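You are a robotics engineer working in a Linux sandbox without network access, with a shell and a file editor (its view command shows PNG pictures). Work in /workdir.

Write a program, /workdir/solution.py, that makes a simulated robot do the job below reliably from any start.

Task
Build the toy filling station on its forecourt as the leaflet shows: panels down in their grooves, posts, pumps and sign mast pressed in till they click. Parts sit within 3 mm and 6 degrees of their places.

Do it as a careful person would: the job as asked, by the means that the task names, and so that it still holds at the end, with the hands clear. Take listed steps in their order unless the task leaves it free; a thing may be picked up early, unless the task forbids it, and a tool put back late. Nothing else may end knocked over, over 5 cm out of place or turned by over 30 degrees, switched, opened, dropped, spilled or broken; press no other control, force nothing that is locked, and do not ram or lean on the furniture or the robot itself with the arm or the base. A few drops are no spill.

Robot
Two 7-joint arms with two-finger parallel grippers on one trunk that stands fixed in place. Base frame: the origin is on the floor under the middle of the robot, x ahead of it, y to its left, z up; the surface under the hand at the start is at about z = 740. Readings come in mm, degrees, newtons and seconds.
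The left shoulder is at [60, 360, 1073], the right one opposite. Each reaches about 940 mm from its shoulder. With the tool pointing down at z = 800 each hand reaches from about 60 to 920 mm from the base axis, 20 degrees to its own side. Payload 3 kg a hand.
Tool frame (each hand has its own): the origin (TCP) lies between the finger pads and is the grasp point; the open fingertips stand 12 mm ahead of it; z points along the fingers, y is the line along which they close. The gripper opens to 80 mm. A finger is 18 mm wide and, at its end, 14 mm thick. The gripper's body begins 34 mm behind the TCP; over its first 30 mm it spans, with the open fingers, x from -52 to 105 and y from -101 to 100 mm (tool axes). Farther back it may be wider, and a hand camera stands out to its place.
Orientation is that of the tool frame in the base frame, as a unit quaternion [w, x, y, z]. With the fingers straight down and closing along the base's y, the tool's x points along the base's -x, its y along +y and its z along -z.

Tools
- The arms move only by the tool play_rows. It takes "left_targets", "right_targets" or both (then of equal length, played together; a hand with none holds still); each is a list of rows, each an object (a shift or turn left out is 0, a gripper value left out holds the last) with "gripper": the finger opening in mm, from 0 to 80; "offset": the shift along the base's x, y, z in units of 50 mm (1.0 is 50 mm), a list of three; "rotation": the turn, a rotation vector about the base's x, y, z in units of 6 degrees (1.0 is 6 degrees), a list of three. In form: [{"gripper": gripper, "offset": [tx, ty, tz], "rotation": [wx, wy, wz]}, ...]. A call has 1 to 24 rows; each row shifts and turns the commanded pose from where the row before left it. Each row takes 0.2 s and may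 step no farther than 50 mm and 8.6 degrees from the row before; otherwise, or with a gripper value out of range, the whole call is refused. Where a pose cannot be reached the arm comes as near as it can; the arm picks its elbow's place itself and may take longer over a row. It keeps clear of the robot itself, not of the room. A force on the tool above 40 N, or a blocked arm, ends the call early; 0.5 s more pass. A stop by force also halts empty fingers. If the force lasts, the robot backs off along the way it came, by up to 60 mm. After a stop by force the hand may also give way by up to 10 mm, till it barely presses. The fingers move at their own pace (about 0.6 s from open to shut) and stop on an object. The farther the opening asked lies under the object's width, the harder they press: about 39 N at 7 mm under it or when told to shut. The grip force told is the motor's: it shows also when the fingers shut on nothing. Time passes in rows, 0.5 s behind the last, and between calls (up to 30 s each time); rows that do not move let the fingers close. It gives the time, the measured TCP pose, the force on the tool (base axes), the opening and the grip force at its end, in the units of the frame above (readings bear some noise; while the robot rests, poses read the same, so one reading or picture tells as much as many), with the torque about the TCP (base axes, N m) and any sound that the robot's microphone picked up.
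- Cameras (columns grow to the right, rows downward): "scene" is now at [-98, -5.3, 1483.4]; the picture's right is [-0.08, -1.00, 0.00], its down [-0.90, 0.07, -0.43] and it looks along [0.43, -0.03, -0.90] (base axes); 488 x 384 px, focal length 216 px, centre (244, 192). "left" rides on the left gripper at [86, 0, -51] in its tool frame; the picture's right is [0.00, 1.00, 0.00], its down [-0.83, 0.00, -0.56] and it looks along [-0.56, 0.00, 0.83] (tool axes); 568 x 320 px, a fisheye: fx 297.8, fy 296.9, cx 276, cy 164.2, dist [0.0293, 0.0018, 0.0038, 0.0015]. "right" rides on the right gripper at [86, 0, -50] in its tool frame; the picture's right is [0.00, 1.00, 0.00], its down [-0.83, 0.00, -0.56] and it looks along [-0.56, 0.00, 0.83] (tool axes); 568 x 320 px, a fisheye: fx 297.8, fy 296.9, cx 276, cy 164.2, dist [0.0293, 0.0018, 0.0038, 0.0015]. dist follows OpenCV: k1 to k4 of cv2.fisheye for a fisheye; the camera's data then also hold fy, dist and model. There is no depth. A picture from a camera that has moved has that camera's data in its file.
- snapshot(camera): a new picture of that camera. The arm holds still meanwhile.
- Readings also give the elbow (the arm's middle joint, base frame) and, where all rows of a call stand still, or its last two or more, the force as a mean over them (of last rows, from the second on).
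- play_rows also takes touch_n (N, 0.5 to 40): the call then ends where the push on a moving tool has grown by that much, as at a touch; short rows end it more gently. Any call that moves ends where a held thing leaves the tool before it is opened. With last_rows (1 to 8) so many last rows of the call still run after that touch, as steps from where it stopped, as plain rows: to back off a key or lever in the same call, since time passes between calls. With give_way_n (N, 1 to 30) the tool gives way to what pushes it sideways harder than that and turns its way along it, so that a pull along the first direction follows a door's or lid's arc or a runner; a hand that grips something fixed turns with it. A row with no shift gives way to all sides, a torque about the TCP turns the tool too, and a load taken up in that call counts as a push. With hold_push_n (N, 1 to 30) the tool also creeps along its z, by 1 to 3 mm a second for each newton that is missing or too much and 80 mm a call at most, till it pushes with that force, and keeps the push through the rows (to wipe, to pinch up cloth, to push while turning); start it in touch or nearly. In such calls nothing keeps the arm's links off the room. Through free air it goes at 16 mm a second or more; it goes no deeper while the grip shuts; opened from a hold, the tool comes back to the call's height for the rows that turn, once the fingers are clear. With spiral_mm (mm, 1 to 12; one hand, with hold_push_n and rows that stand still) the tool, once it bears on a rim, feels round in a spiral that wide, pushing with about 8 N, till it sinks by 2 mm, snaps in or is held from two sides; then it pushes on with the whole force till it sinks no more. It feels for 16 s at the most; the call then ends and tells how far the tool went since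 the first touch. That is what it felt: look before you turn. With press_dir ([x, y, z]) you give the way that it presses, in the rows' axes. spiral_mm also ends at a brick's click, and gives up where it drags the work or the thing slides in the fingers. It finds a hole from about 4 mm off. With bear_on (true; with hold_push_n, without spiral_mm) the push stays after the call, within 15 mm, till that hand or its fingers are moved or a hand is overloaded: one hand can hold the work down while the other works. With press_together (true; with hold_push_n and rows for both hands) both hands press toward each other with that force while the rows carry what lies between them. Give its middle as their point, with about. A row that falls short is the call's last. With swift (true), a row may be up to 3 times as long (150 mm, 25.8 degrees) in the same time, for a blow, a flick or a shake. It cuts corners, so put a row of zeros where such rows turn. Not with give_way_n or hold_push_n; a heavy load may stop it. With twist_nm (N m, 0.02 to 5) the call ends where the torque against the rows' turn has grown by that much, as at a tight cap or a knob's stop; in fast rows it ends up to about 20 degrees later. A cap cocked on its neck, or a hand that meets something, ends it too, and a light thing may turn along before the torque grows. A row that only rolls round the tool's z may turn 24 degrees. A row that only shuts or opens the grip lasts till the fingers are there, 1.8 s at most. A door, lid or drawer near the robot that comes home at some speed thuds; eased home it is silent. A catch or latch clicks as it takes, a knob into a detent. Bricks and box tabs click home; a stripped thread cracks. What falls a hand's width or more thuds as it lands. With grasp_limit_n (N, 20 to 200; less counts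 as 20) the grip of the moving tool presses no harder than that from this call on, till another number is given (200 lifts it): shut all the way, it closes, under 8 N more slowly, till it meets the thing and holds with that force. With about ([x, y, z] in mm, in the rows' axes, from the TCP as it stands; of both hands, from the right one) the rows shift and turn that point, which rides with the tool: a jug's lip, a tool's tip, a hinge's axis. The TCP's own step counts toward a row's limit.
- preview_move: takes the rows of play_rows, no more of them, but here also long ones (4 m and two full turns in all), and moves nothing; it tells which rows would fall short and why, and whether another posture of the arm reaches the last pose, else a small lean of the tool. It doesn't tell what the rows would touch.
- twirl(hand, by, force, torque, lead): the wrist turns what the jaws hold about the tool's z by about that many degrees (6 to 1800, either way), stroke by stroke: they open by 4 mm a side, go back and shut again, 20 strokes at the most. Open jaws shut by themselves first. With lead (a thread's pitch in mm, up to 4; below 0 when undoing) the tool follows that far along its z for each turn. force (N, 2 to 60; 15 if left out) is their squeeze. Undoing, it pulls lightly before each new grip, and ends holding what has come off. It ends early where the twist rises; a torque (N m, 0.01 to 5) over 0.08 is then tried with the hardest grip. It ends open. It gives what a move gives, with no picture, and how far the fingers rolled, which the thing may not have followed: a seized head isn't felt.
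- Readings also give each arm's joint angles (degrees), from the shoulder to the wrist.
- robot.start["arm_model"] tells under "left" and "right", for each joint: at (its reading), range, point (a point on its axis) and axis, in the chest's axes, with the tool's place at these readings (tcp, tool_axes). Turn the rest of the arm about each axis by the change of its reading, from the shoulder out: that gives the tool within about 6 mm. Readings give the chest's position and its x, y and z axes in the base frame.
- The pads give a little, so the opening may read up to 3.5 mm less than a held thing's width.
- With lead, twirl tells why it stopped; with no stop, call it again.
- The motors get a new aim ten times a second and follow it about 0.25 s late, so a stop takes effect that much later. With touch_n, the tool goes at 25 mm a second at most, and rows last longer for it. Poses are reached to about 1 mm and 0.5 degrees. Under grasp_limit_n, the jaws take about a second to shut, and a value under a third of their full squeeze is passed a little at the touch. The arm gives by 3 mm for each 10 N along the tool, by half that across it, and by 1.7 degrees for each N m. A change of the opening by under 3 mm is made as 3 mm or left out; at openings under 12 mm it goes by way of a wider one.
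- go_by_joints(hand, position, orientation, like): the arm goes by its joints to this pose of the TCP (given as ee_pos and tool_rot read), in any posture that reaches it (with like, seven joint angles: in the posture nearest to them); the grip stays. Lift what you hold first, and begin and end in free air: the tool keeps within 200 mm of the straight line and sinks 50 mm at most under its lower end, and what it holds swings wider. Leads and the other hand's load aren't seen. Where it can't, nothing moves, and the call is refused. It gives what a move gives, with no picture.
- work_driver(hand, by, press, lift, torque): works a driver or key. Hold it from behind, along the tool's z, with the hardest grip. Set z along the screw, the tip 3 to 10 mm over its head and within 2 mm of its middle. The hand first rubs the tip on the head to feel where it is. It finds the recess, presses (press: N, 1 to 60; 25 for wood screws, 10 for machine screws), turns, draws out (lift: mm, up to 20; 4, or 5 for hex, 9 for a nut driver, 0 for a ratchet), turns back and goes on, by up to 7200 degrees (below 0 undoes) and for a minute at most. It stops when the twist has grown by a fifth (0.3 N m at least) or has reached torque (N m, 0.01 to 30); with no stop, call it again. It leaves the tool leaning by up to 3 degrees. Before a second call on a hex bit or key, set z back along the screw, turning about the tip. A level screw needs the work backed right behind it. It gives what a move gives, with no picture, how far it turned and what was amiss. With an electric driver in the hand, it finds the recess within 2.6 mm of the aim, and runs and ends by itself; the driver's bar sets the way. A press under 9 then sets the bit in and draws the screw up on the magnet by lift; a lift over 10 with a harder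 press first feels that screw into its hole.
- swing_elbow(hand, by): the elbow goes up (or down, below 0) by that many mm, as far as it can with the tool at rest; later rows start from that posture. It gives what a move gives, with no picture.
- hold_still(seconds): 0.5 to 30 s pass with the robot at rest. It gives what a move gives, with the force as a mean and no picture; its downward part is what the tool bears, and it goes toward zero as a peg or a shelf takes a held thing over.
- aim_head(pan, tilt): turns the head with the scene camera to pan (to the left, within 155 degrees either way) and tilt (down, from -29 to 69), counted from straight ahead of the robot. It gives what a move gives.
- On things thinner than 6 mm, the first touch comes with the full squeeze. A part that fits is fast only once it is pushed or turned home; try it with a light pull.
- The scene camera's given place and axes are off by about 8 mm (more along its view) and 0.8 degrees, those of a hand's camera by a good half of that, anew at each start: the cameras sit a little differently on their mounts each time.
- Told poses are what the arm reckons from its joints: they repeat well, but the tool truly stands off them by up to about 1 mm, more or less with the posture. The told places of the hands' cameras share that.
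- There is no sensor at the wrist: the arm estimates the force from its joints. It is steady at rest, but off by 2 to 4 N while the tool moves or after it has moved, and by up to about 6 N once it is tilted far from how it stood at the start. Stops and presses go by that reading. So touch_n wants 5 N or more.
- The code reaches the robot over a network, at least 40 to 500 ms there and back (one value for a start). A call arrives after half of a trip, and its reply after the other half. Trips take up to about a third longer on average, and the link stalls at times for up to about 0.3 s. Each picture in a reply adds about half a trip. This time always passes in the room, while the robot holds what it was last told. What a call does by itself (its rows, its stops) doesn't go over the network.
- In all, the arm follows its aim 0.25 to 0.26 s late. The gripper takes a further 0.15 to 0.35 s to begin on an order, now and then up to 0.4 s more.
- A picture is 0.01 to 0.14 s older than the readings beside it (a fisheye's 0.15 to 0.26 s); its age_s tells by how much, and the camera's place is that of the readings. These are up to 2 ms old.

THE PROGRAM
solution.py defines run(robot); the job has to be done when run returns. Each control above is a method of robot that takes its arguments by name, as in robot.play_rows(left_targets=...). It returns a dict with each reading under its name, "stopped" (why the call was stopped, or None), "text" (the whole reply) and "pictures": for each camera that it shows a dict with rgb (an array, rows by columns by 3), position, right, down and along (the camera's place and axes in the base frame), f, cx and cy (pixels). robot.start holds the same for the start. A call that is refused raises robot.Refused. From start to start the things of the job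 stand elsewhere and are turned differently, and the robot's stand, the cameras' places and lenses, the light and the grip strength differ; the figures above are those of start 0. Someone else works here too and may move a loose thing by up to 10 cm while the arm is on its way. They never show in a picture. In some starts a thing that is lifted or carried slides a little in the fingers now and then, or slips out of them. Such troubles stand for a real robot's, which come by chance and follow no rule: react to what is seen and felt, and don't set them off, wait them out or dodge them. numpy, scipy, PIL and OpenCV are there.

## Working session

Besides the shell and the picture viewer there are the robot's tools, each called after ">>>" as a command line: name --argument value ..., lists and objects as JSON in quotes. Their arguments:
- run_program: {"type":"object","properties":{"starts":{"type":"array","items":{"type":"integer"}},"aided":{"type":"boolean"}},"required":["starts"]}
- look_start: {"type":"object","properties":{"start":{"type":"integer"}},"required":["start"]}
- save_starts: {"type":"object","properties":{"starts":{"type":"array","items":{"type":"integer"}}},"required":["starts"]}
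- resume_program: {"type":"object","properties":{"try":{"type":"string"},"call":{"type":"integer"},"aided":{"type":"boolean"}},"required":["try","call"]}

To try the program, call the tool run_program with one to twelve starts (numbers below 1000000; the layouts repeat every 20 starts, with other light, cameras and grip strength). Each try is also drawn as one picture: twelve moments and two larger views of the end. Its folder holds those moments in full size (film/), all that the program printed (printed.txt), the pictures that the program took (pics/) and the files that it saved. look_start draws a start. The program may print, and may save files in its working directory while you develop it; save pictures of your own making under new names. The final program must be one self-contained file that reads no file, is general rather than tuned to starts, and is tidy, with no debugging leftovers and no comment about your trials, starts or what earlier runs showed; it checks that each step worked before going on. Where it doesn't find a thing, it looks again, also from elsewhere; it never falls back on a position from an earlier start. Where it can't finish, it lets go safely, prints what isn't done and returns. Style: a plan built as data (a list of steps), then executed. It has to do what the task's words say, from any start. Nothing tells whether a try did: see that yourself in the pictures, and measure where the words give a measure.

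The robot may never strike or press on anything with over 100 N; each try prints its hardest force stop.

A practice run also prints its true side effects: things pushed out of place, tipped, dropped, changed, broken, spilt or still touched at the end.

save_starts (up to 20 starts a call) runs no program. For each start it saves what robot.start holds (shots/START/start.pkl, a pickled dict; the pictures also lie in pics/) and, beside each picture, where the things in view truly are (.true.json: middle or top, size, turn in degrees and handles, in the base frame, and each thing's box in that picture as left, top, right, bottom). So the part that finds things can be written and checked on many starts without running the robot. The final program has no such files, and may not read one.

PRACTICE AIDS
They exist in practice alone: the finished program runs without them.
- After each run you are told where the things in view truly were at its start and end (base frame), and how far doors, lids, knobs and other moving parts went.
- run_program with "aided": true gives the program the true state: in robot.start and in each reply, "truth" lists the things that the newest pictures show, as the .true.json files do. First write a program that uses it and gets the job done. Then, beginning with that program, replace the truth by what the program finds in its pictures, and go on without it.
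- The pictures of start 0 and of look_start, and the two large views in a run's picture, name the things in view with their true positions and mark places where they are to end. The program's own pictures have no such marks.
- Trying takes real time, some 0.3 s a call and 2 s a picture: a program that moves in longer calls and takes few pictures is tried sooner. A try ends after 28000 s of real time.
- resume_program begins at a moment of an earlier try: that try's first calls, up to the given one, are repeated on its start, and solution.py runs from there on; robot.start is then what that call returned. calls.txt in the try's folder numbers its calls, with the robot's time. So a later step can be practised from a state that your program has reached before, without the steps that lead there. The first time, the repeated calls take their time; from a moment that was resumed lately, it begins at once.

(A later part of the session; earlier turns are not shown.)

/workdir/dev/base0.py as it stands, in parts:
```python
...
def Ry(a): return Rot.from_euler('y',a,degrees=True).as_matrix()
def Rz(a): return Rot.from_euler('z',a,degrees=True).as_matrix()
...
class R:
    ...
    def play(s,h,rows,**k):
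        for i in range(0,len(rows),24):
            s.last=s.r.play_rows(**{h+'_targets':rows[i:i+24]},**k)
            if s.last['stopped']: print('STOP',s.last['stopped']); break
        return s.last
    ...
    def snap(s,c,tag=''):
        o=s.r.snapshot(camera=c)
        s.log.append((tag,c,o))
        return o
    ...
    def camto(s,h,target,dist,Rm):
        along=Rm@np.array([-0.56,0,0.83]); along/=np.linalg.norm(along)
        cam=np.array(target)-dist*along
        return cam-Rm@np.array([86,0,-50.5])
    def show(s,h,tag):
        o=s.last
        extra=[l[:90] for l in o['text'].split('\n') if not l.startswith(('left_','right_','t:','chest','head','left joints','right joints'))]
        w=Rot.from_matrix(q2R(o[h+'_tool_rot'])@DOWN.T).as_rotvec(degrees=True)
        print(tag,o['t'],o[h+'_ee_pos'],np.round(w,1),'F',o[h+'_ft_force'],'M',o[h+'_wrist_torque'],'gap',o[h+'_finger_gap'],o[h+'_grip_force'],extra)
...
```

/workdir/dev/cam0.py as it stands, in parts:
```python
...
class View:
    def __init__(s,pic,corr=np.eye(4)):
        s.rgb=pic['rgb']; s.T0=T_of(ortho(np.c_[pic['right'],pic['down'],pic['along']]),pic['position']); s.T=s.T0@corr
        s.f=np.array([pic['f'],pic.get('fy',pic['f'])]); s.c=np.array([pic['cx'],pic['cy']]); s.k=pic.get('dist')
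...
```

```bash
cd /workdir; mkdir -p src; cat > src/a_geom.py <<'E'
"""Builds the toy filling station as its leaflet shows.

The parts are found by fitting their shapes to the hand cameras' pictures. Grips and
hand-overs are chosen with a model of the arms and hands, and every step is checked.
Lengths are in mm, angles in degrees; a pose is a 4 x 4 matrix.
"""
import itertools

import cv2
import numpy as np
from scipy.spatial import ConvexHull
from scipy.spatial.transform import Rotation

inv = np.linalg.inv
norm = np.linalg.norm


# ---------------------------------------------------------------- poses

def pose(place=(0, 0, 0), axes=np.eye(3)):
    T = np.eye(4)
    T[:3, :3], T[:3, 3] = axes, place
    return T


def shift(x=0.0, y=0.0, z=0.0):
    return pose((x, y, z))


def twist(v):
    return pose(v[:3], Rotation.from_rotvec(np.radians(v[3:])).as_matrix())


def turn(axis, angle):
    return twist(np.eye(6)[3 + "xyz".index(axis)] * angle)


def rotvec(axes):
    return np.degrees(Rotation.from_matrix(axes[:3, :3]).as_rotvec())


def apply(T, points):
    return np.asarray(points, float) @ T[:3, :3].T + T[:3, 3]


def unit(v):
    return v / (norm(v, axis=-1, keepdims=True) + 1e-12)


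def apart(A, B):
    """Distance and angle between two poses."""
    return norm(A[:3, 3] - B[:3, 3]), norm(rotvec(A @ inv(B)))


def between(A, B, share):
    axes = Rotation.from_rotvec(np.radians(rotvec(B @ inv(A))) * share).as_matrix()
    return pose(A[:3, 3] + share * (B[:3, 3] - A[:3, 3]), axes @ A[:3, :3])


def heading(T):
    return np.degrees(np.arctan2(T[1, 0], T[0, 0]))


DOWN = turn("y", 180)


E
cat > src/b_shapes.py <<'E'
# ---------------------------------------------------------------- shapes of the kit

def box(x, y, z):
    """Corners of a box; a single number stands for a span about zero."""
    spans = [(-s / 2, s / 2) if np.isscalar(s) else s for s in (x, y, z)]
    return np.array(list(itertools.product(*spans)), float)


def prism(outline, low, high):
    return np.array([(x, y, z) for x, y in outline for z in (low, high)], float)


def rectangle(x, y, width, depth):
    return [(x + i * width / 2, y + j * depth / 2) for i, j in ((-1, -1), (1, -1), (1, 1), (-1, 1))]


def circle(x, y, radius, sides=12):
    return [(x + radius * np.cos(a), y + radius * np.sin(a))
            for a in (np.arange(sides) + 0.5) * 2 * np.pi / sides]


def planes_of(corners):
    return np.unique(np.round(ConvexHull(corners).equations, 5) + 0.0, axis=0)


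class Shape:
    """A rigid thing: convex pieces that take up room, and edges that show in a picture."""

    def __init__(self, spacing=2.0):
        self.spacing = spacing
        self.pieces, self.planes, self.colours, self.lines = [], [], [], []

    def solid(self, corners, colour=None, rounded=0.0):
        """Adds a convex piece; without a colour its edges are not looked for."""
        planes = planes_of(corners)
        self.pieces.append(corners)
        self.planes.append(planes)
        self.colours.append(colour)
        on = np.abs(corners @ planes[:, :3].T + planes[:, 3]) < 0.01
        for i, j in itertools.combinations(range(len(planes) if colour else 0), 2):
            ends = corners[on[:, i] & on[:, j]]
            if len(ends) == 2:
                self.lines.append((*ends, planes[i, :3], planes[j, :3], rounded, colour))
        return self

    def mark(self, outline, face, colour):
        """Adds a flat outline, given anticlockwise in the xy plane of the pose face."""
        points = apply(face, [(x, y, 0) for x, y in outline])
        for a, b in zip(points, np.roll(points, -1, axis=0)):
            self.lines.append((a, b, face[:3, 2], np.cross(unit(b - a), face[:3, 2]), -1.0, colour))
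        return self

    def finish(self):
        rows = []
        for index, (a, b, first, second, rounded, colour) in enumerate(self.lines):
            length = norm(b - a)
            margin = min(1.0 + max(rounded, 0), length / 2)
            for s in np.linspace(margin, length - margin, max(1, round((length - margin) / self.spacing))):
                rows.append((a + unit(b - a) * s, unit(b - a), first, second, rounded, colour, index))
        if rows:
            point, _, first, second, rounded, _, _ = columns = [np.array(c) for c in zip(*rows)]
            aside = 0.2 * (first - second) + 0.05 * (first + second) * -1
            joint = (rounded >= 0) & ((self.distance(point + aside) < 0)
                                      | (self.distance(point - 0.1 * (first + second) - aside) < 0))
            (self.point, self.tangent, self.first, self.second,
             self.rounded, self.colour, self.line) = [c[~joint] for c in columns]
        self.corners = np.vstack(self.pieces)
        self.middle = (self.corners.min(0) + self.corners.max(0)) / 2
        self.radius = norm(self.corners - self.middle, axis=1).max()
        return self

    def distance(self, points):
        """A lower bound of each point's distance to the shape; negative inside."""
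        return np.min([(points @ p[:, :3].T + p[:, 3]).max(1) for p in self.planes], axis=0)

    def hides(self, points, eye):
        """Tells which points have the shape between them and the eye."""
        hidden = np.zeros(len(points), bool)
        for p in self.planes:
            start, end = points @ p[:, :3].T + p[:, 3], p[:, :3] @ eye + p[:, 3]
            cross = start / np.where(np.abs(start - end) < 1e-9, 1e-9, start - end)
            enter = np.where(start > 0, np.where(end > 0, 2.0, cross), 0.0).max(1)
            leave = np.where((start <= 0) & (end > 0), cross, 1.0).min(1)
            hidden |= enter < leave
        return hidden


# The forecourt's frame lies in the middle of its top: x to the ramp's end, y from the road
# to the back. A part's frame lies where it meets what it stands on, with the same axes.
SLAB = 14.0
POST_HOLES = [(-102, 75), (-30, 75), (-102, 3), (-30, 3)]
MAST_HOLE, RED_HOLE, GREEN_HOLE = (86, 72), (30, 21), (86, 21)
ROAD_Y = -42.0
FRONT, BACK = turn("x", 90), turn("z", 180) @ turn("x", 90)


def forecourt_shape():
    shape = Shape(3.0).solid(box(230, 180, (-SLAB, 0)))
    shape.solid(prism([(115, ROAD_Y - 10), (127, ROAD_Y - 15), (127, ROAD_Y + 15), (115, ROAD_Y + 10)], -SLAB, 0))
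    for x, y in POST_HOLES + [MAST_HOLE]:
        shape.mark(rectangle(x, y, 10.6, 10.6), pose(), "dark")
    for x, y in (RED_HOLE, GREEN_HOLE):
        shape.mark(rectangle(x, y, 16.6, 8.6), pose(), "dark")
    for i in range(6):
        shape.mark(rectangle(-94 + 37.6 * i, -44, 23, 4), pose(), "light")
    return shape.finish()


def post_shape():
    shape = Shape().solid(box(10, 10, (-10, 0))).solid(box(8, 8, (0, 70)))
    for x, y in rectangle(0, 0, 10.6, 10.6):
        shape.solid(box(5.4, 5.4, (0, 70)) + (x, y, 0), "grey")
    return shape.solid(prism(circle(0, 0, 3, 8), 70, 77)).finish()


def panel_shape(colour):
    return Shape().solid(box(63, 4, (0, 69)), colour).finish()


def roof_shape():
    shape = Shape(3.0).solid(box(92, 92, (0, 6)), "red").solid(box(56, 16, (6, 28)), "grey", 1.0)
    for x, y in rectangle(0, 0, 72, 72):
        shape.mark(circle(x, y, 3.6), shift(z=6), "dark")
    return shape.finish()


def mast_shape():
    shape = Shape().solid(box(10, 10, (-10, 0)), "yellow").solid(box(14, 14, (0, 62)), "yellow")
    shape.solid(box(40, 14, (62, 96)), "yellow", 2.0)
    for side in (FRONT, BACK):
        shape.mark(rectangle(0, 79, 35, 29), side @ shift(z=7), "pale")
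    return shape.finish()


def pump_shape(colour):
    shape = Shape().solid(box(16, 8, (-10, 0)), colour).solid(box(28, 20, (0, 54)), colour, 2.0)
    for side in (FRONT, BACK):
        shape.mark(rectangle(0, 39, 22, 22), side @ shift(z=10), "pale")
    return shape.finish()


def ramp_shape():
    shape = Shape()
    for side in (-1, 1):
        shape.solid(box((0, 56), (28, 32), (0, 20)) * (1, side, 1), "yellow")
        shape.solid(prism([(0, 10.5), (12.5, 15.5), (12.5, 28), (0, 28)], 0, SLAB) * (1, side, 1), "black")
    slope = [(x, y, z) for x, z in ((12.5, 0), (56, 0), (56, 1), (12.5, SLAB)) for y in (-28, 28)]
    return shape.solid(np.array(slope, float), "black").finish()


def hand_shape(gap):
    """The hand with its camera and wrist, in the tool's frame."""
    shape = Shape()
    for side in (-1, 1):
        shape.solid(box(18, (0, 15), (-10, 12)) * (1, side, 1) + (0, side * gap / 2, 0))
        shape.solid(np.vstack([box(18, (3, 15), (-11, -10)), box(21, (8, 27), (-35, -22))]) * (1, side, 1)
                    + (0, side * gap / 2, 0))
    shape.solid(np.vstack([box(38, 196, (-35, -34)), box(48, 206, (-100, -48)), box(62, 90, (-100, -60))]))
    shape.solid(box((-52, -25), 38, (-90, -48)))
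    shape.solid(np.vstack([box((72, 106), 38, (-72, -38)), box((25, 26), 14, (-106, -90))]))
    shape.solid(prism(circle(0, 0, 50, 8), -210, -100))
    return shape.finish()


E
cat > src/c_fit.py <<'E'
# ---------------------------------------------------------------- fitting shapes to pictures

def tone(rgb, colour):
    """How well pixels show a colour, from 0 to 1."""
    r, g, b = np.moveaxis(rgb, -1, 0)
    top = np.maximum(np.maximum(r, g), b) + 12.0
    if colour == "red":
        value = (r - np.maximum(g, b) - 0.6 * np.maximum(g - b, 0)) / top / 0.36
    elif colour == "green":
        value = (g - np.maximum(r, b)) / top / 0.22
    elif colour == "yellow":
        value = np.minimum(g - b, r - b) / top / 0.3
    elif colour == "blue":
        value = ((b - r) / top - 0.5) / 0.2
    else:
        value = 1.4 - (top - 12.0 - np.minimum(np.minimum(r, g), b)) / top / 0.3
    return np.clip(value, 0.0, 1.0)


class View:
    """One picture with its camera. mount is the camera's true pose in its told one."""

    def __init__(self, picture, mount=np.eye(4), camera="scene"):
        self.rgb = cv2.GaussianBlur(picture["rgb"].astype(np.float32), (0, 0), 0.6)
        u, _, v = np.linalg.svd(np.column_stack([picture[k] for k in ("right", "down", "along")]))
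        self.told = pose(picture["position"], u @ v)
        self.pose = self.told @ mount
        self.camera = camera
        self.focal = np.array([picture["f"], picture.get("fy", picture["f"])])
        self.centre = np.array([picture["cx"], picture["cy"]]) - 0.5
        self.bend = picture.get("dist")
        self.screens = []

    def project(self, points):
        local = (points - self.pose[:3, 3]) @ self.pose[:3, :3]
        if self.bend is None:
            return local[..., :2] / np.maximum(local[..., 2:], 1.0) * self.focal + self.centre
        off = norm(local[..., :2], axis=-1) + 1e-9
        angle = np.arctan2(off, local[..., 2])
        bent = angle * np.polyval([*self.bend[::-1], 1.0], angle ** 2)
        return local[..., :2] * (bent / off)[..., None] * self.focal + self.centre

    def inside(self, pixels, border=3):
        limit = np.array(self.rgb.shape[1::-1]) - 1 - border
        return np.all((pixels > border) & (pixels < limit), axis=-1)

    def sample(self, pixels):
        pixels = pixels.astype(np.float32)
        return cv2.remap(self.rgb, pixels[..., 0], pixels[..., 1], cv2.INTER_CUBIC,
                         borderMode=cv2.BORDER_REPLICATE)

    def open_to(self, points, bodies=()):
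        """Tells which points lie in the picture with nothing known before them."""
        seen = self.inside(self.project(points))
        for body in itertools.chain(self.screens, bodies):
            back = inv(body.pose)
            if seen.any():
                seen[seen] = ~body.shape.hides(apply(back, points[seen]), apply(back, self.pose[:3, 3]))
        return seen


class Body:
    """A shape at a pose."""

    def __init__(self, shape, at):
        self.shape, self.pose = shape, at

    @property
    def middle(self):
        return apply(self.pose, self.shape.middle)


def visible_edges(view, body, bodies):
    """Points on the body's edges that the view shows, in the body's frame."""
    s = body.shape
    sight = unit(apply(inv(body.pose), view.pose[:3, 3]) - s.point)
    one, two = (s.first * sight).sum(1), (s.second * sight).sum(1)
    flat = s.rounded < 0
    outline = ~flat & ((one > 0) != (two > 0))
    crease = (s.rounded == 0) & (one > 0.15) & (two > 0.15)
    outward = unit(np.cross(s.tangent, sight))
    side = np.where(flat[:, None], s.second, s.first + s.second)
    outward *= np.sign((outward * side).sum(1))[:, None]
    point = s.point + np.maximum(s.rounded, 0)[:, None] * (outward - s.first - s.second)
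    end_on = np.abs((s.tangent * sight).sum(1)) > 0.93
    index = np.flatnonzero((outline | crease | (flat & (one > 0.25))) & ~end_on)
    probe = point + np.where(flat[:, None], 0.3 * s.first + 0.7 * s.second, 0.6 * outward + 0.3 * sight)
    probe += np.maximum(s.rounded, 0)[:, None] * outward * 0.5
    index = index[view.open_to(apply(body.pose, probe[index]), bodies)]
    return dict(point=point[index], tangent=s.tangent[index], outward=outward[index], line=s.line[index],
                colour=np.where(crease[index], "crease", s.colour[index]))


def find_edges(view, body, bodies, reach):
    """Looks for each visible edge point within reach pixels, across the edge."""
    edges = visible_edges(view, body, bodies)
    if not len(edges["point"]):
        return None
    pixel = view.project(apply(body.pose, edges["point"]))
    along = view.project(apply(body.pose, edges["point"] + 0.5 * edges["tangent"])) - pixel
    span = 2 * body.shape.spacing * norm(along, axis=1)
    along = unit(along)
    across = along[:, ::-1] * (1, -1)
    beyond = view.project(apply(body.pose, edges["point"] + 0.5 * edges["outward"])) - pixel
    across *= np.sign((across * beyond).sum(1))[:, None]
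    steps = np.arange(-reach - 2.5, reach + 2.6, 0.5)
    track = pixel[:, None] + steps[:, None] * across[:, None]
    profile = sum(view.sample(track + k * along[:, None]) for k in (-1, 0, 1)) / 3
    inner, outer = profile[:, :-8], profile[:, 8:]
    change = profile[:, 5:-3] - profile[:, 3:-5]
    steps = steps[4:-4]
    strength = norm(change, axis=2)
    gate = np.ones_like(strength)
    for colour in set(edges["colour"]):
        rows = edges["colour"] == colour
        contrast = (outer[rows] - inner[rows]).sum(2) / ((outer[rows] + inner[rows]).sum(2) + 40)
        if colour in ("dark", "black"):
            gate[rows] = np.clip(contrast * 6, 0, 1) * (change[rows].sum(2) > 0)
        elif colour == "light":
            gate[rows] = np.clip(-contrast * 12, 0, 1) * (change[rows].sum(2) < 0)
        elif colour not in ("crease", "grey"):
            gate[rows] = np.clip(1.5 * (tone(inner[rows], colour) - tone(outer[rows], colour)), 0, 1)
    middle = strength[:, 1:-1]
    peak = (middle >= strength[:, :-2]) & (middle > strength[:, 2:]) & (gate[:, 1:-1] > 0.2)
    score = peak * np.sqrt(middle) * gate[:, 1:-1] * np.exp(-(steps[1:-1] / reach) ** 2)
    rows, best = np.arange(len(score)), score.argmax(1) + 1
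    before, top, after = (strength[rows, best + k] for k in (-1, 0, 1))
    offset = steps[best] + 0.25 * (before - after) / np.minimum(before - 2 * top + after, -1e-6)
    found = (score.max(1) > 0) & (top > 7)
    offset = np.where(found, offset, 0.0)
    share = 1 / np.bincount(edges["line"])[edges["line"]] + span / 30
    quality = found * np.clip(top / 25, 0, 1) * np.where(edges["colour"] == "crease", 0.5, 1.0)
    edges.update(pixel=pixel + offset[:, None] * across, across=across, offset=offset, found=found,
                 weight=quality * np.minimum(share, 1.0))
    return edges


class Freedom:
    """Lets bodies or views move together in a fit, by about sigma along and about a frame's axes.

    Without a frame each one moves in its own. shift is how far the fit has moved them.
    """

    def __init__(self, things, sigma, frame=None):
        self.things, self.sigma, self.shift = things, np.array(sigma, float), np.zeros(6)
        self.frames = [np.eye(4) if frame is None else inv(t.pose) @ frame for t in things]

    def move(self, step):
        self.shift += step
        for thing, frame in zip(self.things, self.frames):
            thing.pose = thing.pose @ frame @ twist(step) @ inv(frame)

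    def effect(self, thing, points, slope):
        frame = thing.pose @ self.frames[self.things.index(thing)]
        arm, push = apply(inv(frame), points), slope @ frame[:3, :3]
        return np.hstack([push, np.radians(np.cross(arm, push))])


def fit(views, bodies, freedoms, reaches=(6, 3, 2), others=()):
    """Moves what is free until the bodies' edges lie on those in the pictures.

    Gives for each body the share of its visible edges that then agree, and their number.
    """
    everything = [*bodies, *others]
    prior = np.concatenate([np.maximum(f.sigma, 1e-4) for f in freedoms]) ** -2.0
    for reach in reaches:
        matches = [(v, b, find_edges(v, b, everything, reach)) for v in views for b in bodies]
        matches = [m for m in matches if m[2]]
        for scale in np.array([0.8, 0.5, 0.3, 0.25]) * reach:
            moved = np.concatenate([f.shift for f in freedoms])
            matrix, vector = np.diag(prior), -prior * moved
            for view, body, e in matches:
                points = apply(body.pose, e["point"])
                pixel = view.project(points)
                e["miss"] = ((e["pixel"] - pixel) * e["across"]).sum(1)
                slope = np.stack([((view.project(points + 0.1 * d) - pixel) * e["across"]).sum(1) / 0.1
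                                  for d in np.eye(3)], axis=1)
                J = np.zeros((len(points), len(prior)))
                for i, f in enumerate(freedoms):
                    if body in f.things:
                        J[:, 6 * i:6 * i + 6] += f.effect(body, points, slope)
                    if view in f.things:
                        J[:, 6 * i:6 * i + 6] -= f.effect(view, points, slope)
                weight = e["weight"] / (1 + (e["miss"] / scale) ** 2) ** 2 / (0.15 * reach) ** 2
                matrix += J.T @ (J * weight[:, None])
                vector += J.T @ (e["miss"] * weight)
            for f, step in zip(freedoms, np.linalg.solve(matrix, vector).reshape(-1, 6)):
                f.move(step)
    result = []
    for body in bodies:
        agree = [(e["found"] & (np.abs(e["miss"]) < 1.0))[e["colour"] != "crease"]
                 for _, b, e in matches if b is body]
        agree = np.concatenate(agree) if agree else np.zeros(0)
        result.append((agree.mean() if len(agree) else 0.0, len(agree)))
    return result


E
cat > dev/lib.py <<'E'
import glob,pickle,os
for _f in sorted(glob.glob('/workdir/src/*.py')): exec(compile(open(_f).read(),_f,'exec'))
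def load(run):
    L=pickle.load(open(glob.glob(f'/workdir/runs/{run:03d}_*/log.pkl')[0],'rb'))
    return [(t,c,o['pictures'][c],o) for t,c,o in L]
def save(n,im): cv2.imwrite(n,np.clip(im,0,255).astype(np.uint8)[...,::-1])
def overlay(view,bodies,others=(),sc=3,crop=True,reach=2,size=None,pad=12):
    im=cv2.resize(view.rgb,None,fx=sc,fy=sc,interpolation=cv2.INTER_CUBIC).clip(0,255).astype(np.uint8)
    allp=[]
    for b in bodies:
        e=find_edges(view,b,[*bodies,*others],reach)
        if not e: continue
        p=view.project(apply(b.pose,e['point'])); allp.append(p)
        for q,f,o in zip(p,e['found'],e['offset']):
            col=(255,0,255) if f and abs(o)<1 else (0,255,255)
            cv2.circle(im,tuple(np.round(((q+.5)*sc-.5)*16).astype(int)),16,col,-1,cv2.LINE_AA,4)
    if crop and allp:
        p=np.vstack(allp); a=np.maximum(p.min(0)-pad,0)*sc; b=(p.max(0)+pad)*sc
        im=im[int(a[1]):int(b[1]),int(a[0]):int(b[0])]
    return np.ascontiguousarray(im[::-1,::-1])
def tile(ims,cols,name='/tmp/m.png'):
    rows=[ims[i:i+cols] for i in range(0,len(ims),cols)]
    W=max(sum(i.shape[1]+4 for i in r) for r in rows); H=sum(max(i.shape[0] for i in r)+4 for r in rows)
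    M=np.zeros((H,W,3),np.uint8); y=0
    for r in rows:
        x=0
        for i in r: M[y:y+i.shape[0],x:x+i.shape[1]]=i; x+=i.shape[1]+4
        y+=max(i.shape[0] for i in r)+4
    save(name,M); print(M.shape)
def p6(T): return np.round(np.r_[T[:3,3],rotvec(T)],2)
def line_report(views,body,others=(),reach=2):
    acc={}
    for v in views:
        e=find_edges(v,body,[body,*others],reach)
        if not e: continue
        P=apply(body.pose,e['point']); pix=v.project(P)
        sl=np.stack([((v.project(apply(body.pose,e['point']+0.1*d))-pix)*e['across']).sum(1)/.1 for d in np.eye(3)],1)
        for l,f,o,s,c in zip(e['line'],e['found'],e['offset'],sl,e['colour']):
            if f: acc.setdefault(l,[]).append((o,*s,c!='crease'))
    return {l:np.array(a) for l,a in acc.items()}
np.set_printoptions(suppress=True,linewidth=160)
E
cat > /tmp/a.py <<'E'
exec(open('/workdir/dev/lib.py').read())
L=load(4)
for cam,idx in (('right',[0,1,2,3,4,6,7,11,12,13,18]),('left',[19,20,21,22,23,26,27])):
    V=[View(L[i][2]) for i in idx]
    for v in V: v.screens=[Body(hand_shape(80),v.told@inv(pose((86,0,-50.5),np.array([[0,-.828,-.561],[1,0,0],[0,-.561,.828]]))))]
    F=Body(forecourt_shape(),shift(455,-10,762)@turn('z',-90))
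    m=Freedom(V,[5,5,5,.5,.5,.5])
    print(fit(V,[F],[m],(14,10,6,3)),m.shift)
    js=[Freedom([v],[.3,.3,.3,.04,.04,.04]) for v in V]
    f=Freedom([F],[5,5,5,0,0,1])
    print(fit(V,[F],[m,f]+js,(3,2,2)),np.round(m.shift,2),p6(F.pose))
    for j in js: print(np.round(j.shift,2))
    rep=line_report(V,F)
    for l in sorted(rep):
        a=rep[l]; ln=F.shape.lines[l]; d=a[:,1:4]@ln[3]
        print(np.round((ln[0]+ln[1])[:2]/2,1),ln[3][:2],'out mm %.2f px %.2f sd %.2f n %d'%((a[:,0]*d).sum()/(d*d).sum(),a[:,0].mean(),a[:,0].std(),len(a))) if cam=='right' else 0
    if cam=='right': tile([overlay(v,[F],sc=2) for v in V[:4]],2)
E
time python3 /tmp/a.py
```

```text
[(0.0, 0)] [0. 0. 0. 0. 0. 0.]
[(0.0, 0)] [0. 0. 0. 0. 0. 0.] [455. -10. 762.   0.   0. -90.]
[0. 0. 0. 0. 0. 0.]
[0. 0. 0. 0. 0. 0.]
[0. 0. 0. 0. 0. 0.]
[0. 0. 0. 0. 0. 0.]
[0. 0. 0. 0. 0. 0.]
[0. 0. 0. 0. 0. 0.]
[0. 0. 0. 0. 0. 0.]
[0. 0. 0. 0. 0. 0.]
[0. 0. 0. 0. 0. 0.]
[0. 0. 0. 0. 0. 0.]
[0. 0. 0. 0. 0. 0.]
(1288, 2280, 3)
[(0.0, 0)] [0. 0. 0. 0. 0. 0.]
[(0.0, 0)] [0. 0. 0. 0. 0. 0.] [455. -10. 762.   0.   0. -90.]
[0. 0. 0. 0. 0. 0.]
[0. 0. 0. 0. 0. 0.]
[0. 0. 0. 0. 0. 0.]
[0. 0. 0. 0. 0. 0.]
[0. 0. 0. 0. 0. 0.]
[0. 0. 0. 0. 0. 0.]
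[0. 0. 0. 0. 0. 0.]
real	0m1.451s
user	0m1.235s
sys	0m0.229s
```

```bash
cd /workdir; python3 - <<'E'
import re
s=open('src/b_shapes.py').read()
i=s.index('def hand_shape')
s=s[:i]+'''def fingers_shape(gap):
    shape = Shape()
    for side in (-1, 1):
        for corners in (box(18, (0, 15), (-10, 12)),
                        np.vstack([box(18, (3, 15), (-11, -10)), box(21, (8, 27), (-35, -22))])):
            shape.solid((corners + (0, gap / 2, 0)) * (1, side, 1))
    return shape.finish()


def hand_shape():
    """The hand with its camera and wrist, in the tool's frame."""
    shape = Shape()
    shape.solid(np.vstack([box(38, 196, (-35, -34)), box(48, 206, (-100, -48)), box(62, 90, (-100, -60))]))
    shape.solid(box((-52, -25), 38, (-90, -48)))
    shape.solid(np.vstack([box((72, 106), 38, (-72, -38)), box((25, 26), 14, (-106, -90))]))
    shape.solid(prism(circle(0, 0, 50, 8), -210, -100))
    return shape.finish()


'''
open('src/b_shapes.py','w').write(s)
E
cat >> dev/lib.py <<'E'
NOM=pose((86,0,-50.5),np.array([[0,-.828,-.5607],[1,0,0],[0,-.5607,.828]]))
def mkview(p,mount=np.eye(4),gap=80):
    v=View(p,mount); v.screens=[Body(fingers_shape(gap),v.told@inv(NOM))]; return v
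E
python3 - <<'E'
exec(open('/workdir/dev/lib.py').read())
for s in range(6):
    st=pickle.load(open(f'shots/{s}/start.pkl','rb'))
    for h in ('left','right'):
        q=st[h+'_tool_rot']; T=pose(st[h+'_ee_pos'],Rotation.from_quat(q[1:]+q[:1]).as_matrix())
        p=st['pictures'][h]
        print(s,h,p6(inv(NOM)@inv(T)@View(p).told),p['f'],p['fy'],p['cx'],p['cy'],p['dist'],p['rgb'].shape)
E
sed -i 's/    V=\[View(L\[i\]\[2\]) for i in idx\]/    V=[mkview(L[i][2]) for i in idx]/; /v.screens/d' /tmp/a.py; time python3 /tmp/a.py
```

```text
0 left [ 0.1  -0.19  0.63  0.01 -0.02  0.02] 297.8 296.9 276.0 164.2 [0.0293 0.0018 0.0038 0.0015] (320, 568, 3)
0 right [-0.03 -1.06  0.13  0.   -0.05  0.04] 297.8 296.9 276.0 164.2 [0.0293 0.0018 0.0038 0.0015] (320, 568, 3)
1 left [ 0.   -0.51  1.11 -0.28  0.02 -0.06] 297.8 296.9 276.0 164.2 [0.0293 0.0018 0.0038 0.0015] (320, 568, 3)
1 right [-0.3  -0.17  0.61 -0.24  0.02 -0.03] 297.8 296.9 276.0 164.2 [0.0293 0.0018 0.0038 0.0015] (320, 568, 3)
2 left [ 0.3  -0.72 -0.01 -0.17  0.   -0.01] 297.8 296.9 276.0 164.2 [0.0293 0.0018 0.0038 0.0015] (320, 568, 3)
2 right [-0.6  -0.76  0.06 -0.17 -0.   -0.  ] 297.8 296.9 276.0 164.2 [0.0293 0.0018 0.0038 0.0015] (320, 568, 3)
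3 left [ 0.2  -0.25  0.55 -0.1   0.09  0.03] 297.8 296.9 276.0 164.2 [0.0293 0.0018 0.0038 0.0015] (320, 568, 3)
3 right [-0.2  -0.97  0.19 -0.12  0.13  0.08] 297.8 296.9 276.0 164.2 [0.0293 0.0018 0.0038 0.0015] (320, 568, 3)
4 left [ 0.3  -0.28  0.41 -0.13  0.1  -0.04] 297.8 296.9 276.0 164.2 [0.0293 0.0018 0.0038 0.0015] (320, 568, 3)
4 right [-0.1  -0.83  0.16 -0.1   0.12 -0.04] 297.8 296.9 276.0 164.2 [0.0293 0.0018 0.0038 0.0015] (320, 568, 3)
5 left [-0.2  -0.39  0.22 -0.07  0.01  0.07] 297.8 296.9 276.0 164.2 [0.0293 0.0018 0.0038 0.0015] (320, 568, 3)
5 right [ 0.5  -0.28  0.41 -0.12 -0.01  0.05] 297.8 296.9 276.0 164.2 [0.0293 0.0018 0.0038 0.0015] (320, 568, 3)
[(np.float64(0.861857252494244), 1303)] [-1.49104437 -1.30747965 -1.5855843   0.689599    0.53792702  0.00387514]
[(np.float64(0.955893536121673), 1315)] [-1.5  -2.1   0.65  0.66  0.65 -0.05] [454.45  -9.87 760.4   -0.     0.   -89.87]
[-0.37 -0.2   0.16  0.02 -0.03 -0.03]
[ 0.31  0.01 -0.49 -0.02 -0.02  0.05]
[ 0.15 -0.22  0.35 -0.01  0.06 -0.02]
[-0.01  0.24  0.41  0.   -0.02  0.01]
[-0.1   0.01 -0.17 -0.    0.   -0.03]
[-0.21  0.2  -0.08  0.02 -0.02 -0.03]
[ 0.18  0.2  -0.16  0.01  0.02  0.06]
[ 0.15 -0.27 -0.07  0.01  0.02 -0.01]
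[-0.3  -0.26 -0.1   0.01  0.   -0.01]
[ 0.06 -0.02  0.06 -0.   -0.   -0.02]
[ 0.15  0.3   0.09 -0.01 -0.    0.03]
[-102.    69.7] [ 0. -1.] out mm -0.28 px -0.44 sd 0.11 n 9
[-96.7  75. ] [1. 0.] out mm 0.12 px 0.09 sd 0.18 n 12
[-102.    80.3] [0. 1.] out mm 0.18 px 0.26 sd 0.14 n 10
[-107.3   75. ] [-1.  0.] out mm -0.19 px -0.27 sd 0.20 n 9
[-30.   69.7] [ 0. -1.] out mm -0.08 px -0.15 sd 0.27 n 18
[-24.7  75. ] [1. 0.] out mm -0.14 px -0.20 sd 0.39 n 20
[-30.   80.3] [0. 1.] out mm 0.03 px -0.05 sd 0.23 n 20
[-35.3  75. ] [-1.  0.] out mm 0.22 px 0.24 sd 0.37 n 18
[-102.    -2.3] [ 0. -1.] out mm -0.47 px -0.58 sd 0.43 n 12
[-96.7   3. ] [1. 0.] out mm -0.04 px -0.05 sd 0.42 n 12
[-102.     8.3] [0. 1.] out mm 0.36 px 0.35 sd 0.55 n 12
[-107.3    3. ] [-1.  0.] out mm -0.07 px -0.13 sd 0.45 n 12
[-30.   -2.3] [ 0. -1.] out mm -0.42 px -0.50 sd 0.33 n 21
[-24.7   3. ] [1. 0.] out mm -0.18 px -0.24 sd 0.31 n 21
[-30.    8.3] [0. 1.] out mm 0.29 px 0.24 sd 0.44 n 21
[-35.3   3. ] [-1.  0.] out mm 0.25 px 0.22 sd 0.46 n 21
[86.  66.7] [ 0. -1.] out mm 0.98 px 1.38 sd 0.43 n 18
[91.3 72. ] [1. 0.] out mm -0.39 px -0.52 sd 0.54 n 20
[86.  77.3] [0. 1.] out mm -1.07 px -1.48 sd 0.42 n 17
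[80.7 72. ] [-1.  0.] out mm 0.25 px 0.26 sd 0.53 n 21
[30.  16.7] [ 0. -1.] out mm -0.25 px -0.35 sd 0.22 n 42
[38.3 21. ] [1. 0.] out mm -0.27 px -0.26 sd 0.49 n 27
[30.  25.3] [0. 1.] out mm 0.18 px 0.19 sd 0.36 n 41
[21.7 21. ] [-1.  0.] out mm 0.23 px 0.18 sd 0.54 n 24
[86.  16.7] [ 0. -1.] out mm -0.13 px -0.21 sd 0.23 n 45
[94.3 21. ] [1. 0.] out mm -0.43 px -0.61 sd 0.44 n 25
[86.  25.3] [0. 1.] out mm 0.06 px 0.07 sd 0.33 n 40
[77.7 21. ] [-1.  0.] out mm 0.39 px 0.42 sd 0.61 n 25
[-94. -46.] [ 0. -1.] out mm 0.14 px 0.15 sd 0.24 n 37
[-82.5 -44. ] [1. 0.] out mm 0.33 px 0.36 sd 0.26 n 7
[-94. -42.] [0. 1.] out mm 0.01 px 0.05 sd 0.19 n 38
[-105.5  -44. ] [-1.  0.] out mm -0.18 px -0.18 sd 0.30 n 5
[-56.4 -46. ] [ 0. -1.] out mm 0.12 px 0.17 sd 0.23 n 45
[-44.9 -44. ] [1. 0.] out mm 0.31 px 0.35 sd 0.23 n 7
[-56.4 -42. ] [0. 1.] out mm -0.08 px -0.06 sd 0.30 n 43
[-67.9 -44. ] [-1.  0.] out mm -0.14 px -0.06 sd 0.34 n 7
[-18.8 -46. ] [ 0. -1.] out mm 0.04 px 0.05 sd 0.22 n 62
[ -7.3 -44. ] [1. 0.] out mm 0.21 px 0.28 sd 0.24 n 8
[-18.8 -42. ] [0. 1.] out mm -0.05 px -0.04 sd 0.24 n 60
[-30.3 -44. ] [-1.  0.] out mm -0.09 px -0.07 sd 0.15 n 7
[ 18.8 -46. ] [ 0. -1.] out mm 0.02 px 0.06 sd 0.22 n 58
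[ 30.3 -44. ] [1. 0.] out mm 0.18 px 0.27 sd 0.26 n 9
[ 18.8 -42. ] [0. 1.] out mm -0.12 px -0.13 sd 0.18 n 56
[  7.3 -44. ] [-1.  0.] out mm -0.10 px -0.08 sd 0.19 n 8
[ 56.4 -46. ] [ 0. -1.] out mm 0.10 px 0.14 sd 0.23 n 62
[ 67.9 -44. ] [1. 0.] out mm 0.06 px 0.11 sd 0.29 n 9
[ 56.4 -42. ] [0. 1.] out mm -0.16 px -0.16 sd 0.29 n 63
[ 44.9 -44. ] [-1.  0.] out mm -0.03 px -0.03 sd 0.10 n 9
[ 94. -46.] [ 0. -1.] out mm 0.11 px 0.24 sd 0.40 n 49
[105.5 -44. ] [1. 0.] out mm 0.01 px -0.03 sd 0.25 n 7
[ 94. -42.] [0. 1.] out mm -0.24 px -0.35 sd 0.25 n 50
[ 82.5 -44. ] [-1.  0.] out mm 0.01 px 0.03 sd 0.12 n 6
(1092, 1329, 3)
[(np.float64(0.9309133489461359), 854)] [-2.59335147 -2.27129362  6.63206846 -0.13843841  0.00110394  0.19254031]
[(np.float64(0.9976498237367802), 851)] [-1.61 -2.17  7.66 -0.29 -0.11  0.  ] [456.73 -10.02 761.61  -0.     0.   -89.85]
[-0.15 -0.16  0.11  0.   -0.01 -0.01]
[ 0.1  -0.    0.   -0.   -0.    0.01]
[ 0.29 -0.26  0.22  0.02  0.02 -0.01]
[ 0.15  0.09 -0.01  0.    0.   -0.02]
[ 0.14  0.12 -0.02 -0.01 -0.   -0.01]
[-0.09 -0.05  0.16  0.02  0.04  0.04]
[-0.45  0.26 -0.44 -0.03 -0.05 -0.01]
real	0m1.747s
user	0m1.996s
sys	0m0.180s
```

```bash
cd /workdir; cat dev/base0.py > solution.py; cat >> solution.py <<'E'
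def run(robot):
    r=R(robot)
    def look(h,t,d,yaw=0,tilt=34,tag=''):
        Rm=Rz(yaw)@Ry(tilt)@DOWN
        p=r.camto(h,t,d,Rm); r.play(h,r.rows(h,p,Rm)+[{}]); r.snap(h,tag); r.log[-1]+=(r.last,)
    for h,away in (('right',('left',[420,400,1050])),('left',('right',[420,-400,1050]))):
        r.move(*away,DOWN)
        s=1 if h=='right' else -1
        for yaw,tilt,d,t in ((0,34,230,[455,-10]),(0,0,220,[455,-10]),(0,-15,220,[470,-10]),(-70,0,220,[455,-10]),(-70,30,200,[470,-10]),(0,20,170,[490,40]),(0,20,170,[490,-60]),(70,30,200,[470,-10]),(70,0,220,[455,-10]),(120,20,220,[455,-10]),(170,20,220,[455,-10]),(90,34,300,[455,-10])):
            look(h,t+[762],d,yaw*s,tilt,'cal')
        r.move(h,[420,-300*s,1000],DOWN)
    # hand-over geometry: part axis a (to its top), giver's approach g
    a=np.array([0,1,1])/2**.5; g=np.array([0,1,-1])/2**.5; c=np.array([470,0,950.])
    RR=np.c_[-a,np.cross(g,-a),g]
    RL=np.c_[g,np.cross(-a,g),-a]
    r.move('left',[470,250,1050],DOWN)
    r.move('right',c+a*8-g*4,RR,grip=28); print(r.last['right_joint angles'])
    for nm,RL in (('X',RL),('Y',np.c_[[-1,0,0],np.cross(-a,[-1,0,0]),-a])):
        r.move('left',c+a*150,RL,grip=38 if nm=='X' else 30); print(r.last['left_joint angles'])
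        print(nm,robot.preview_move(left_targets=[{'offset':(-a*10/50).tolist()}]*14)['text'])
        r.move('left',c+a*70,RL); r.snap('left','ho'); r.snap('right','ho')
        r.move('left',c+a*46,RL,step=6); r.show('left','near'); r.snap('left','ho'); r.snap('scene','ho')
        r.move('left',c+a*150,RL)
    r.save()
E
sed -i 's/for t,c,o in L\]/for t,c,o,*_ in L]/' dev/lib.py
```

```text
(no output)
```

>>> run_program --starts '[0]' --aided true

```text
start 0: the program ran to its end; ended at 91 s after 72 calls; force stops 0; side effects: none; picture: runs/008_start0/film.png
truly, at the start (base frame, mm): red door panel middle [450.0, 200.0, 782.0], turned -90.0 degrees; blue window panel middle [450.0, 300.0, 782.0], turned -90.0 degrees; yellow wall panel middle [535.0, 200.0, 782.0], turned -90.0 degrees; red shop roof middle [485.0, -409.0, 762.0], turned 171.0 degrees; black toy ramp middle [304.0, 8.0, 758.0], turned -175.0 degrees; grooved post middle [360.0, 175.0, 792.0], turned -90.0 degrees; grooved post middle [360.0, 230.0, 792.0], turned -90.0 degrees; grooved post middle [360.0, 285.0, 792.0], turned -90.0 degrees; grooved post middle [360.0, 340.0, 792.0], turned -90.0 degrees; red toy fuel pump middle [533.0, -190.0, 762.0], turned -87.0 degrees; green toy fuel pump middle [333.0, -182.0, 758.0], turned 80.0 degrees; yellow sign mast middle [489.0, -195.0, 755.0], turned -158.0 degrees; filling station kit board middle [440.0, -30.0, 752.0], turned -90.0 degrees; toy forecourt middle [455.0, -16.0, 755.0], turned -90.0 degrees; filling station leaflet middle [757.0, -16.0, 873.0], turned -98.0 degrees
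truly, at the end (base frame, mm): red door panel middle [450.0, 200.0, 782.0], turned -90.0 degrees; blue window panel middle [450.0, 300.0, 782.0], turned -90.0 degrees; yellow wall panel middle [535.0, 200.0, 782.0], turned -90.0 degrees; red shop roof middle [485.0, -409.0, 762.0], turned 171.0 degrees; black toy ramp middle [304.0, 8.0, 758.0], turned -175.0 degrees; grooved post middle [360.0, 175.0, 792.0], turned -90.0 degrees; grooved post middle [360.0, 230.0, 792.0], turned -90.0 degrees; grooved post middle [360.0, 285.0, 792.0], turned -90.0 degrees; grooved post middle [360.0, 340.0, 792.0], turned -90.0 degrees; red toy fuel pump middle [533.0, -190.0, 762.0], turned -87.0 degrees; green toy fuel pump middle [333.0, -182.0, 758.0], turned 80.0 degrees; yellow sign mast middle [489.0, -195.0, 755.0], turned -158.0 degrees; toy forecourt middle [455.0, -16.0, 755.0], turned -90.0 degrees; filling station kit board middle [440.0, -30.0, 752.0], turned -90.0 degrees; filling station leaflet middle [757.0, -16.0, 873.0], turned -98.0 degrees
move left [ 420  400 1050] err [ 0.5 -0.1 -0.1] 0.11 F [-0.6, -0.6, -0.1] t 2.8 []
move right [ 420 -300 1000] err [-0.6 -0.3 -0.7] 0.41 F [-0.2, 0.8, 0.4] t 35.0 []
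move right [ 420 -400 1050] err [-0.1  0.   0.4] 0.26 F [-0.8, -1.1, 0.6] t 36.3 []
move left [ 420  300 1000] err [ 0.4 -0.3  0.2] 0.43 F [0.0, -0.5, -0.6] t 70.0 []
move left [ 470  250 1050] err [0.2 0.3 0.2] 0.43 F [-2.2, 0.5, -1.0] t 71.1 []
move right [470.    2.8 958.5] err [-0.6  0.2  0.5] 0.41 F [-0.1, 1.3, 0.0] t 74.4 []
[54.1, 4.9, -17.8, 136.1, 79.2, 36.8, -119.9]
move left [ 470.   106.1 1056.1] err [0.  0.2 0.5] 0.24 F [0.0, -0.7, 2.5] t 77.7 []
[55.0, -17.8, -31.8, 144.8, 50.4, 42.5, -103.2]
X every row is in reach
move left [470.   49.5 999.5] err [ 0.1 -0.4 -0.4] 0.46 F [0.1, -1.0, 1.2] t 79.0 []
move left [470.   32.5 982.5] err [-0.1  0.3  0.5] 0.24 F [-0.6, -0.2, 1.3] t 80.9 []
near 80.9 [469.9, 32.8, 983.0] [-35.1 -35.4 -84.7] F [-0.6, -0.2, 1.3] M [-0.18, -0.09, 0.13] gap 37.8 0.1 []
move left [ 470.   106.1 1056.1] err [-0.9 -0.1  0.3] 0.46 F [1.1, -1.4, 0.9] t 82.7 []
move left [ 470.   106.1 1056.1] err [ 1.4  0.2 -0.1] 0.69 F [-0.8, -2.1, 0.7] t 85.8 []
[46.4, -16.1, -23.7, 144.2, 53.4, 44.5, -14.3]
Y every row is in reach
move left [470.   49.5 999.5] err [-1.   0.1  0.1] 0.41 F [-2.0, -0.8, 1.1] t 87.2 []
move left [470.   32.5 982.5] err [ 0.6 -0.8 -0.1] 0.18 F [-1.1, 0.2, 2.7] t 89.3 []
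near 89.3 [470.6, 31.7, 982.4] [-44.9   0.1  -0.1] F [-1.1, 0.2, 2.7] M [0.09, -0.09, 0.02] gap 29.8 0.1 []
move left [ 470.   106.1 1056.1] err [0.5 0.9 0.2] 0.14 F [-0.3, -2.7, 1.9] t 91.1 []
```

```bash
cd /workdir; cat > /tmp/a.py <<'E'
exec(open('/workdir/dev/lib.py').read())
L=load(8)
VR=[mkview(L[i][2]) for i in range(12)]; VL=[mkview(L[i][2]) for i in range(12,24)]
V=VR+VL
F=Body(forecourt_shape(),shift(455,-10,762)@turn('z',-90))
mr=Freedom(VR,[5,5,5,.5,.5,.5]); ml=Freedom(VL,[5,5,5,.5,.5,.5])
print(fit(V,[F],[mr,ml],(14,10,6,3)))
js=[Freedom([v],[.4,.4,.4,.05,.05,.05]) for v in V]
print(fit(V,[F],[mr,ml]+js,(3,2)))
def feat(x,y,w,d,c):
    s=Shape(2.).solid(box(1,1,(-5,-4))).mark(rectangle(x,y,w,d),pose(),c).finish(); b=Body(s,F.pose.copy()); b.xy=(x,y); return b
B=[feat(x,y,10.6,10.6,'dark') for x,y in POST_HOLES+[MAST_HOLE]]+[feat(x,y,16.6,8.6,'dark') for x,y in (RED_HOLE,GREEN_HOLE)]+[feat(-94+37.6*i,-44,23,4,'light') for i in range(6)]
fs=[Freedom([b],[2,2,.2 if i>6 else 0,0,0,0]) for i,b in enumerate(B)]
al=Freedom(B,[0,0,3,0,0,0])
fit(V,B,[mr,ml,al]+js+fs,(3,2,2,2))
print('mounts',p6(inv(VR[0].told)@VR[0].pose@inv(twist(js[0].shift))),p6(inv(VL[0].told)@VL[0].pose@inv(twist(js[12].shift))),al.shift)
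for b,f in zip(B,fs):
    rep=line_report(V,b); o=[]
    for l in sorted(rep):
        a=rep[l]; ln=b.shape.lines[l]; d=a[:,1:4]@ln[3]; o.append((a[:,0]*d).sum()/(d*d).sum())
    print(b.xy,np.round(np.array(b.xy)+f.shift[:2],2),round(f.shift[2],2),np.round(o,2), 'sd',np.round(np.mean([a[:,0].std() for a in rep.values()]),2))
for v,j in zip(V,js): print(np.round((v.told@pose(j.shift[:3]))[:3,3]-v.told[:3,3],2),np.round(j.shift[3:],2))
E
time python3 /tmp/a.py
```

```text
[(np.float64(0.6841747792619425), 4417)]
[(np.float64(0.9699299118245535), 4423)]
mounts [-1.59 -1.11 -1.53  0.71  0.62  0.06] [-1.13 -1.96  6.18 -0.07 -0.11  0.15] [-0.00000001  0.00000001 -0.1667531  -0.0000008  -0.00000028 -0.00000007]
(-102, 75) [-102.5    75.75] -0.0 [-0.05 -0.05 -0.09 -0.06] sd 0.18
(-30, 75) [-30.4   75.69] -0.0 [-0.03 -0.01 -0.07 -0.04] sd 0.21
(-102, 3) [-102.55    3.66] -0.0 [-0.02 -0.02 -0.01 -0.02] sd 0.17
(-30, 3) [-30.48   3.62] -0.0 [0.03 0.04 0.01 0.04] sd 0.22
(86, 72) [85.74 71.62] 0.0 [-0.06 -0.05 -0.06 -0.05] sd 0.16
(30, 21) [29.61 21.62] -0.0 [-0.    0.06 -0.02  0.08] sd 0.24
(86, 21) [85.66 21.55] -0.0 [-0.03 -0.01 -0.03 -0.01] sd 0.18
(-94.0, -44) [-94.16 -43.96] 0.38 [-0.06  0.06 -0.06  0.08] sd 0.15
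(-56.4, -44) [-56.46 -44.02] 0.34 [-0.07  0.04 -0.07  0.05] sd 0.16
(-18.799999999999997, -44) [-18.71 -44.04] 0.35 [-0.07  0.05 -0.08  0.05] sd 0.14
(18.80000000000001, -44) [ 18.92 -44.07] 0.38 [-0.06  0.02 -0.07  0.  ] sd 0.16
(56.400000000000006, -44) [ 56.59 -44.11] 0.39 [-0.09  0.03 -0.09  0.05] sd 0.15
(94.0, -44) [ 94.28 -44.12] 0.41 [-0.08  0.03 -0.09  0.02] sd 0.12
[0.11 0.14 0.25] [-0.01  0.01 -0.01]
[0.55 0.16 0.19] [-0.07  0.01  0.03]
[0.75 0.19 0.06] [-0.05  0.01  0.03]
[0.98 0.29 0.08] [-0.01  0.04  0.08]
[1.14 0.18 0.13] [-0.    0.07  0.03]
[ 0.61 -0.3   0.04] [-0.03  0.01 -0.05]
[ 0.49 -0.38 -0.16] [-0.03 -0.01  0.03]
[ 0.74 -0.43  0.11] [ 0.01 -0.05 -0.02]
[ 0.41 -0.24 -0.04] [-0.01 -0.03 -0.02]
[ 0.75 -0.55 -0.04] [ 0.06 -0.02 -0.06]
[ 1.01 -0.52 -0.07] [ 0.09  0.02 -0.05]
[ 0.61 -0.45  0.16] [ 0.05 -0.05  0.03]
[-0.38  0.15 -0.2 ] [ 0.04  0.01 -0.03]
[-0.67  0.1   0.23] [ 0.    0.02 -0.  ]
[-0.84  0.28  0.56] [-0.01  0.03 -0.02]
[-0.98  0.61  0.11] [-0.02  0.05  0.01]
[-0.55  0.61 -0.17] [ 0.    0.03 -0.02]
[-0.49  0.34 -0.21] [0.03 0.   0.04]
[-0.53 -0.09 -0.12] [ 0.02  0.01 -0.01]
[-0.66 -0.23 -0.23] [ 0.02 -0.04  0.  ]
[-0.65  0.25 -0.17] [-0.   -0.01 -0.02]
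[-1.01 -0.19 -0.  ] [-0.02 -0.05  0.02]
[-1.18  0.09 -0.2 ] [-0.06 -0.02  0.03]
[-0.35 -0.14 -0.33] [-0.   -0.02  0.02]
real	0m8.604s
user	0m12.504s
sys	0m0.241s
```

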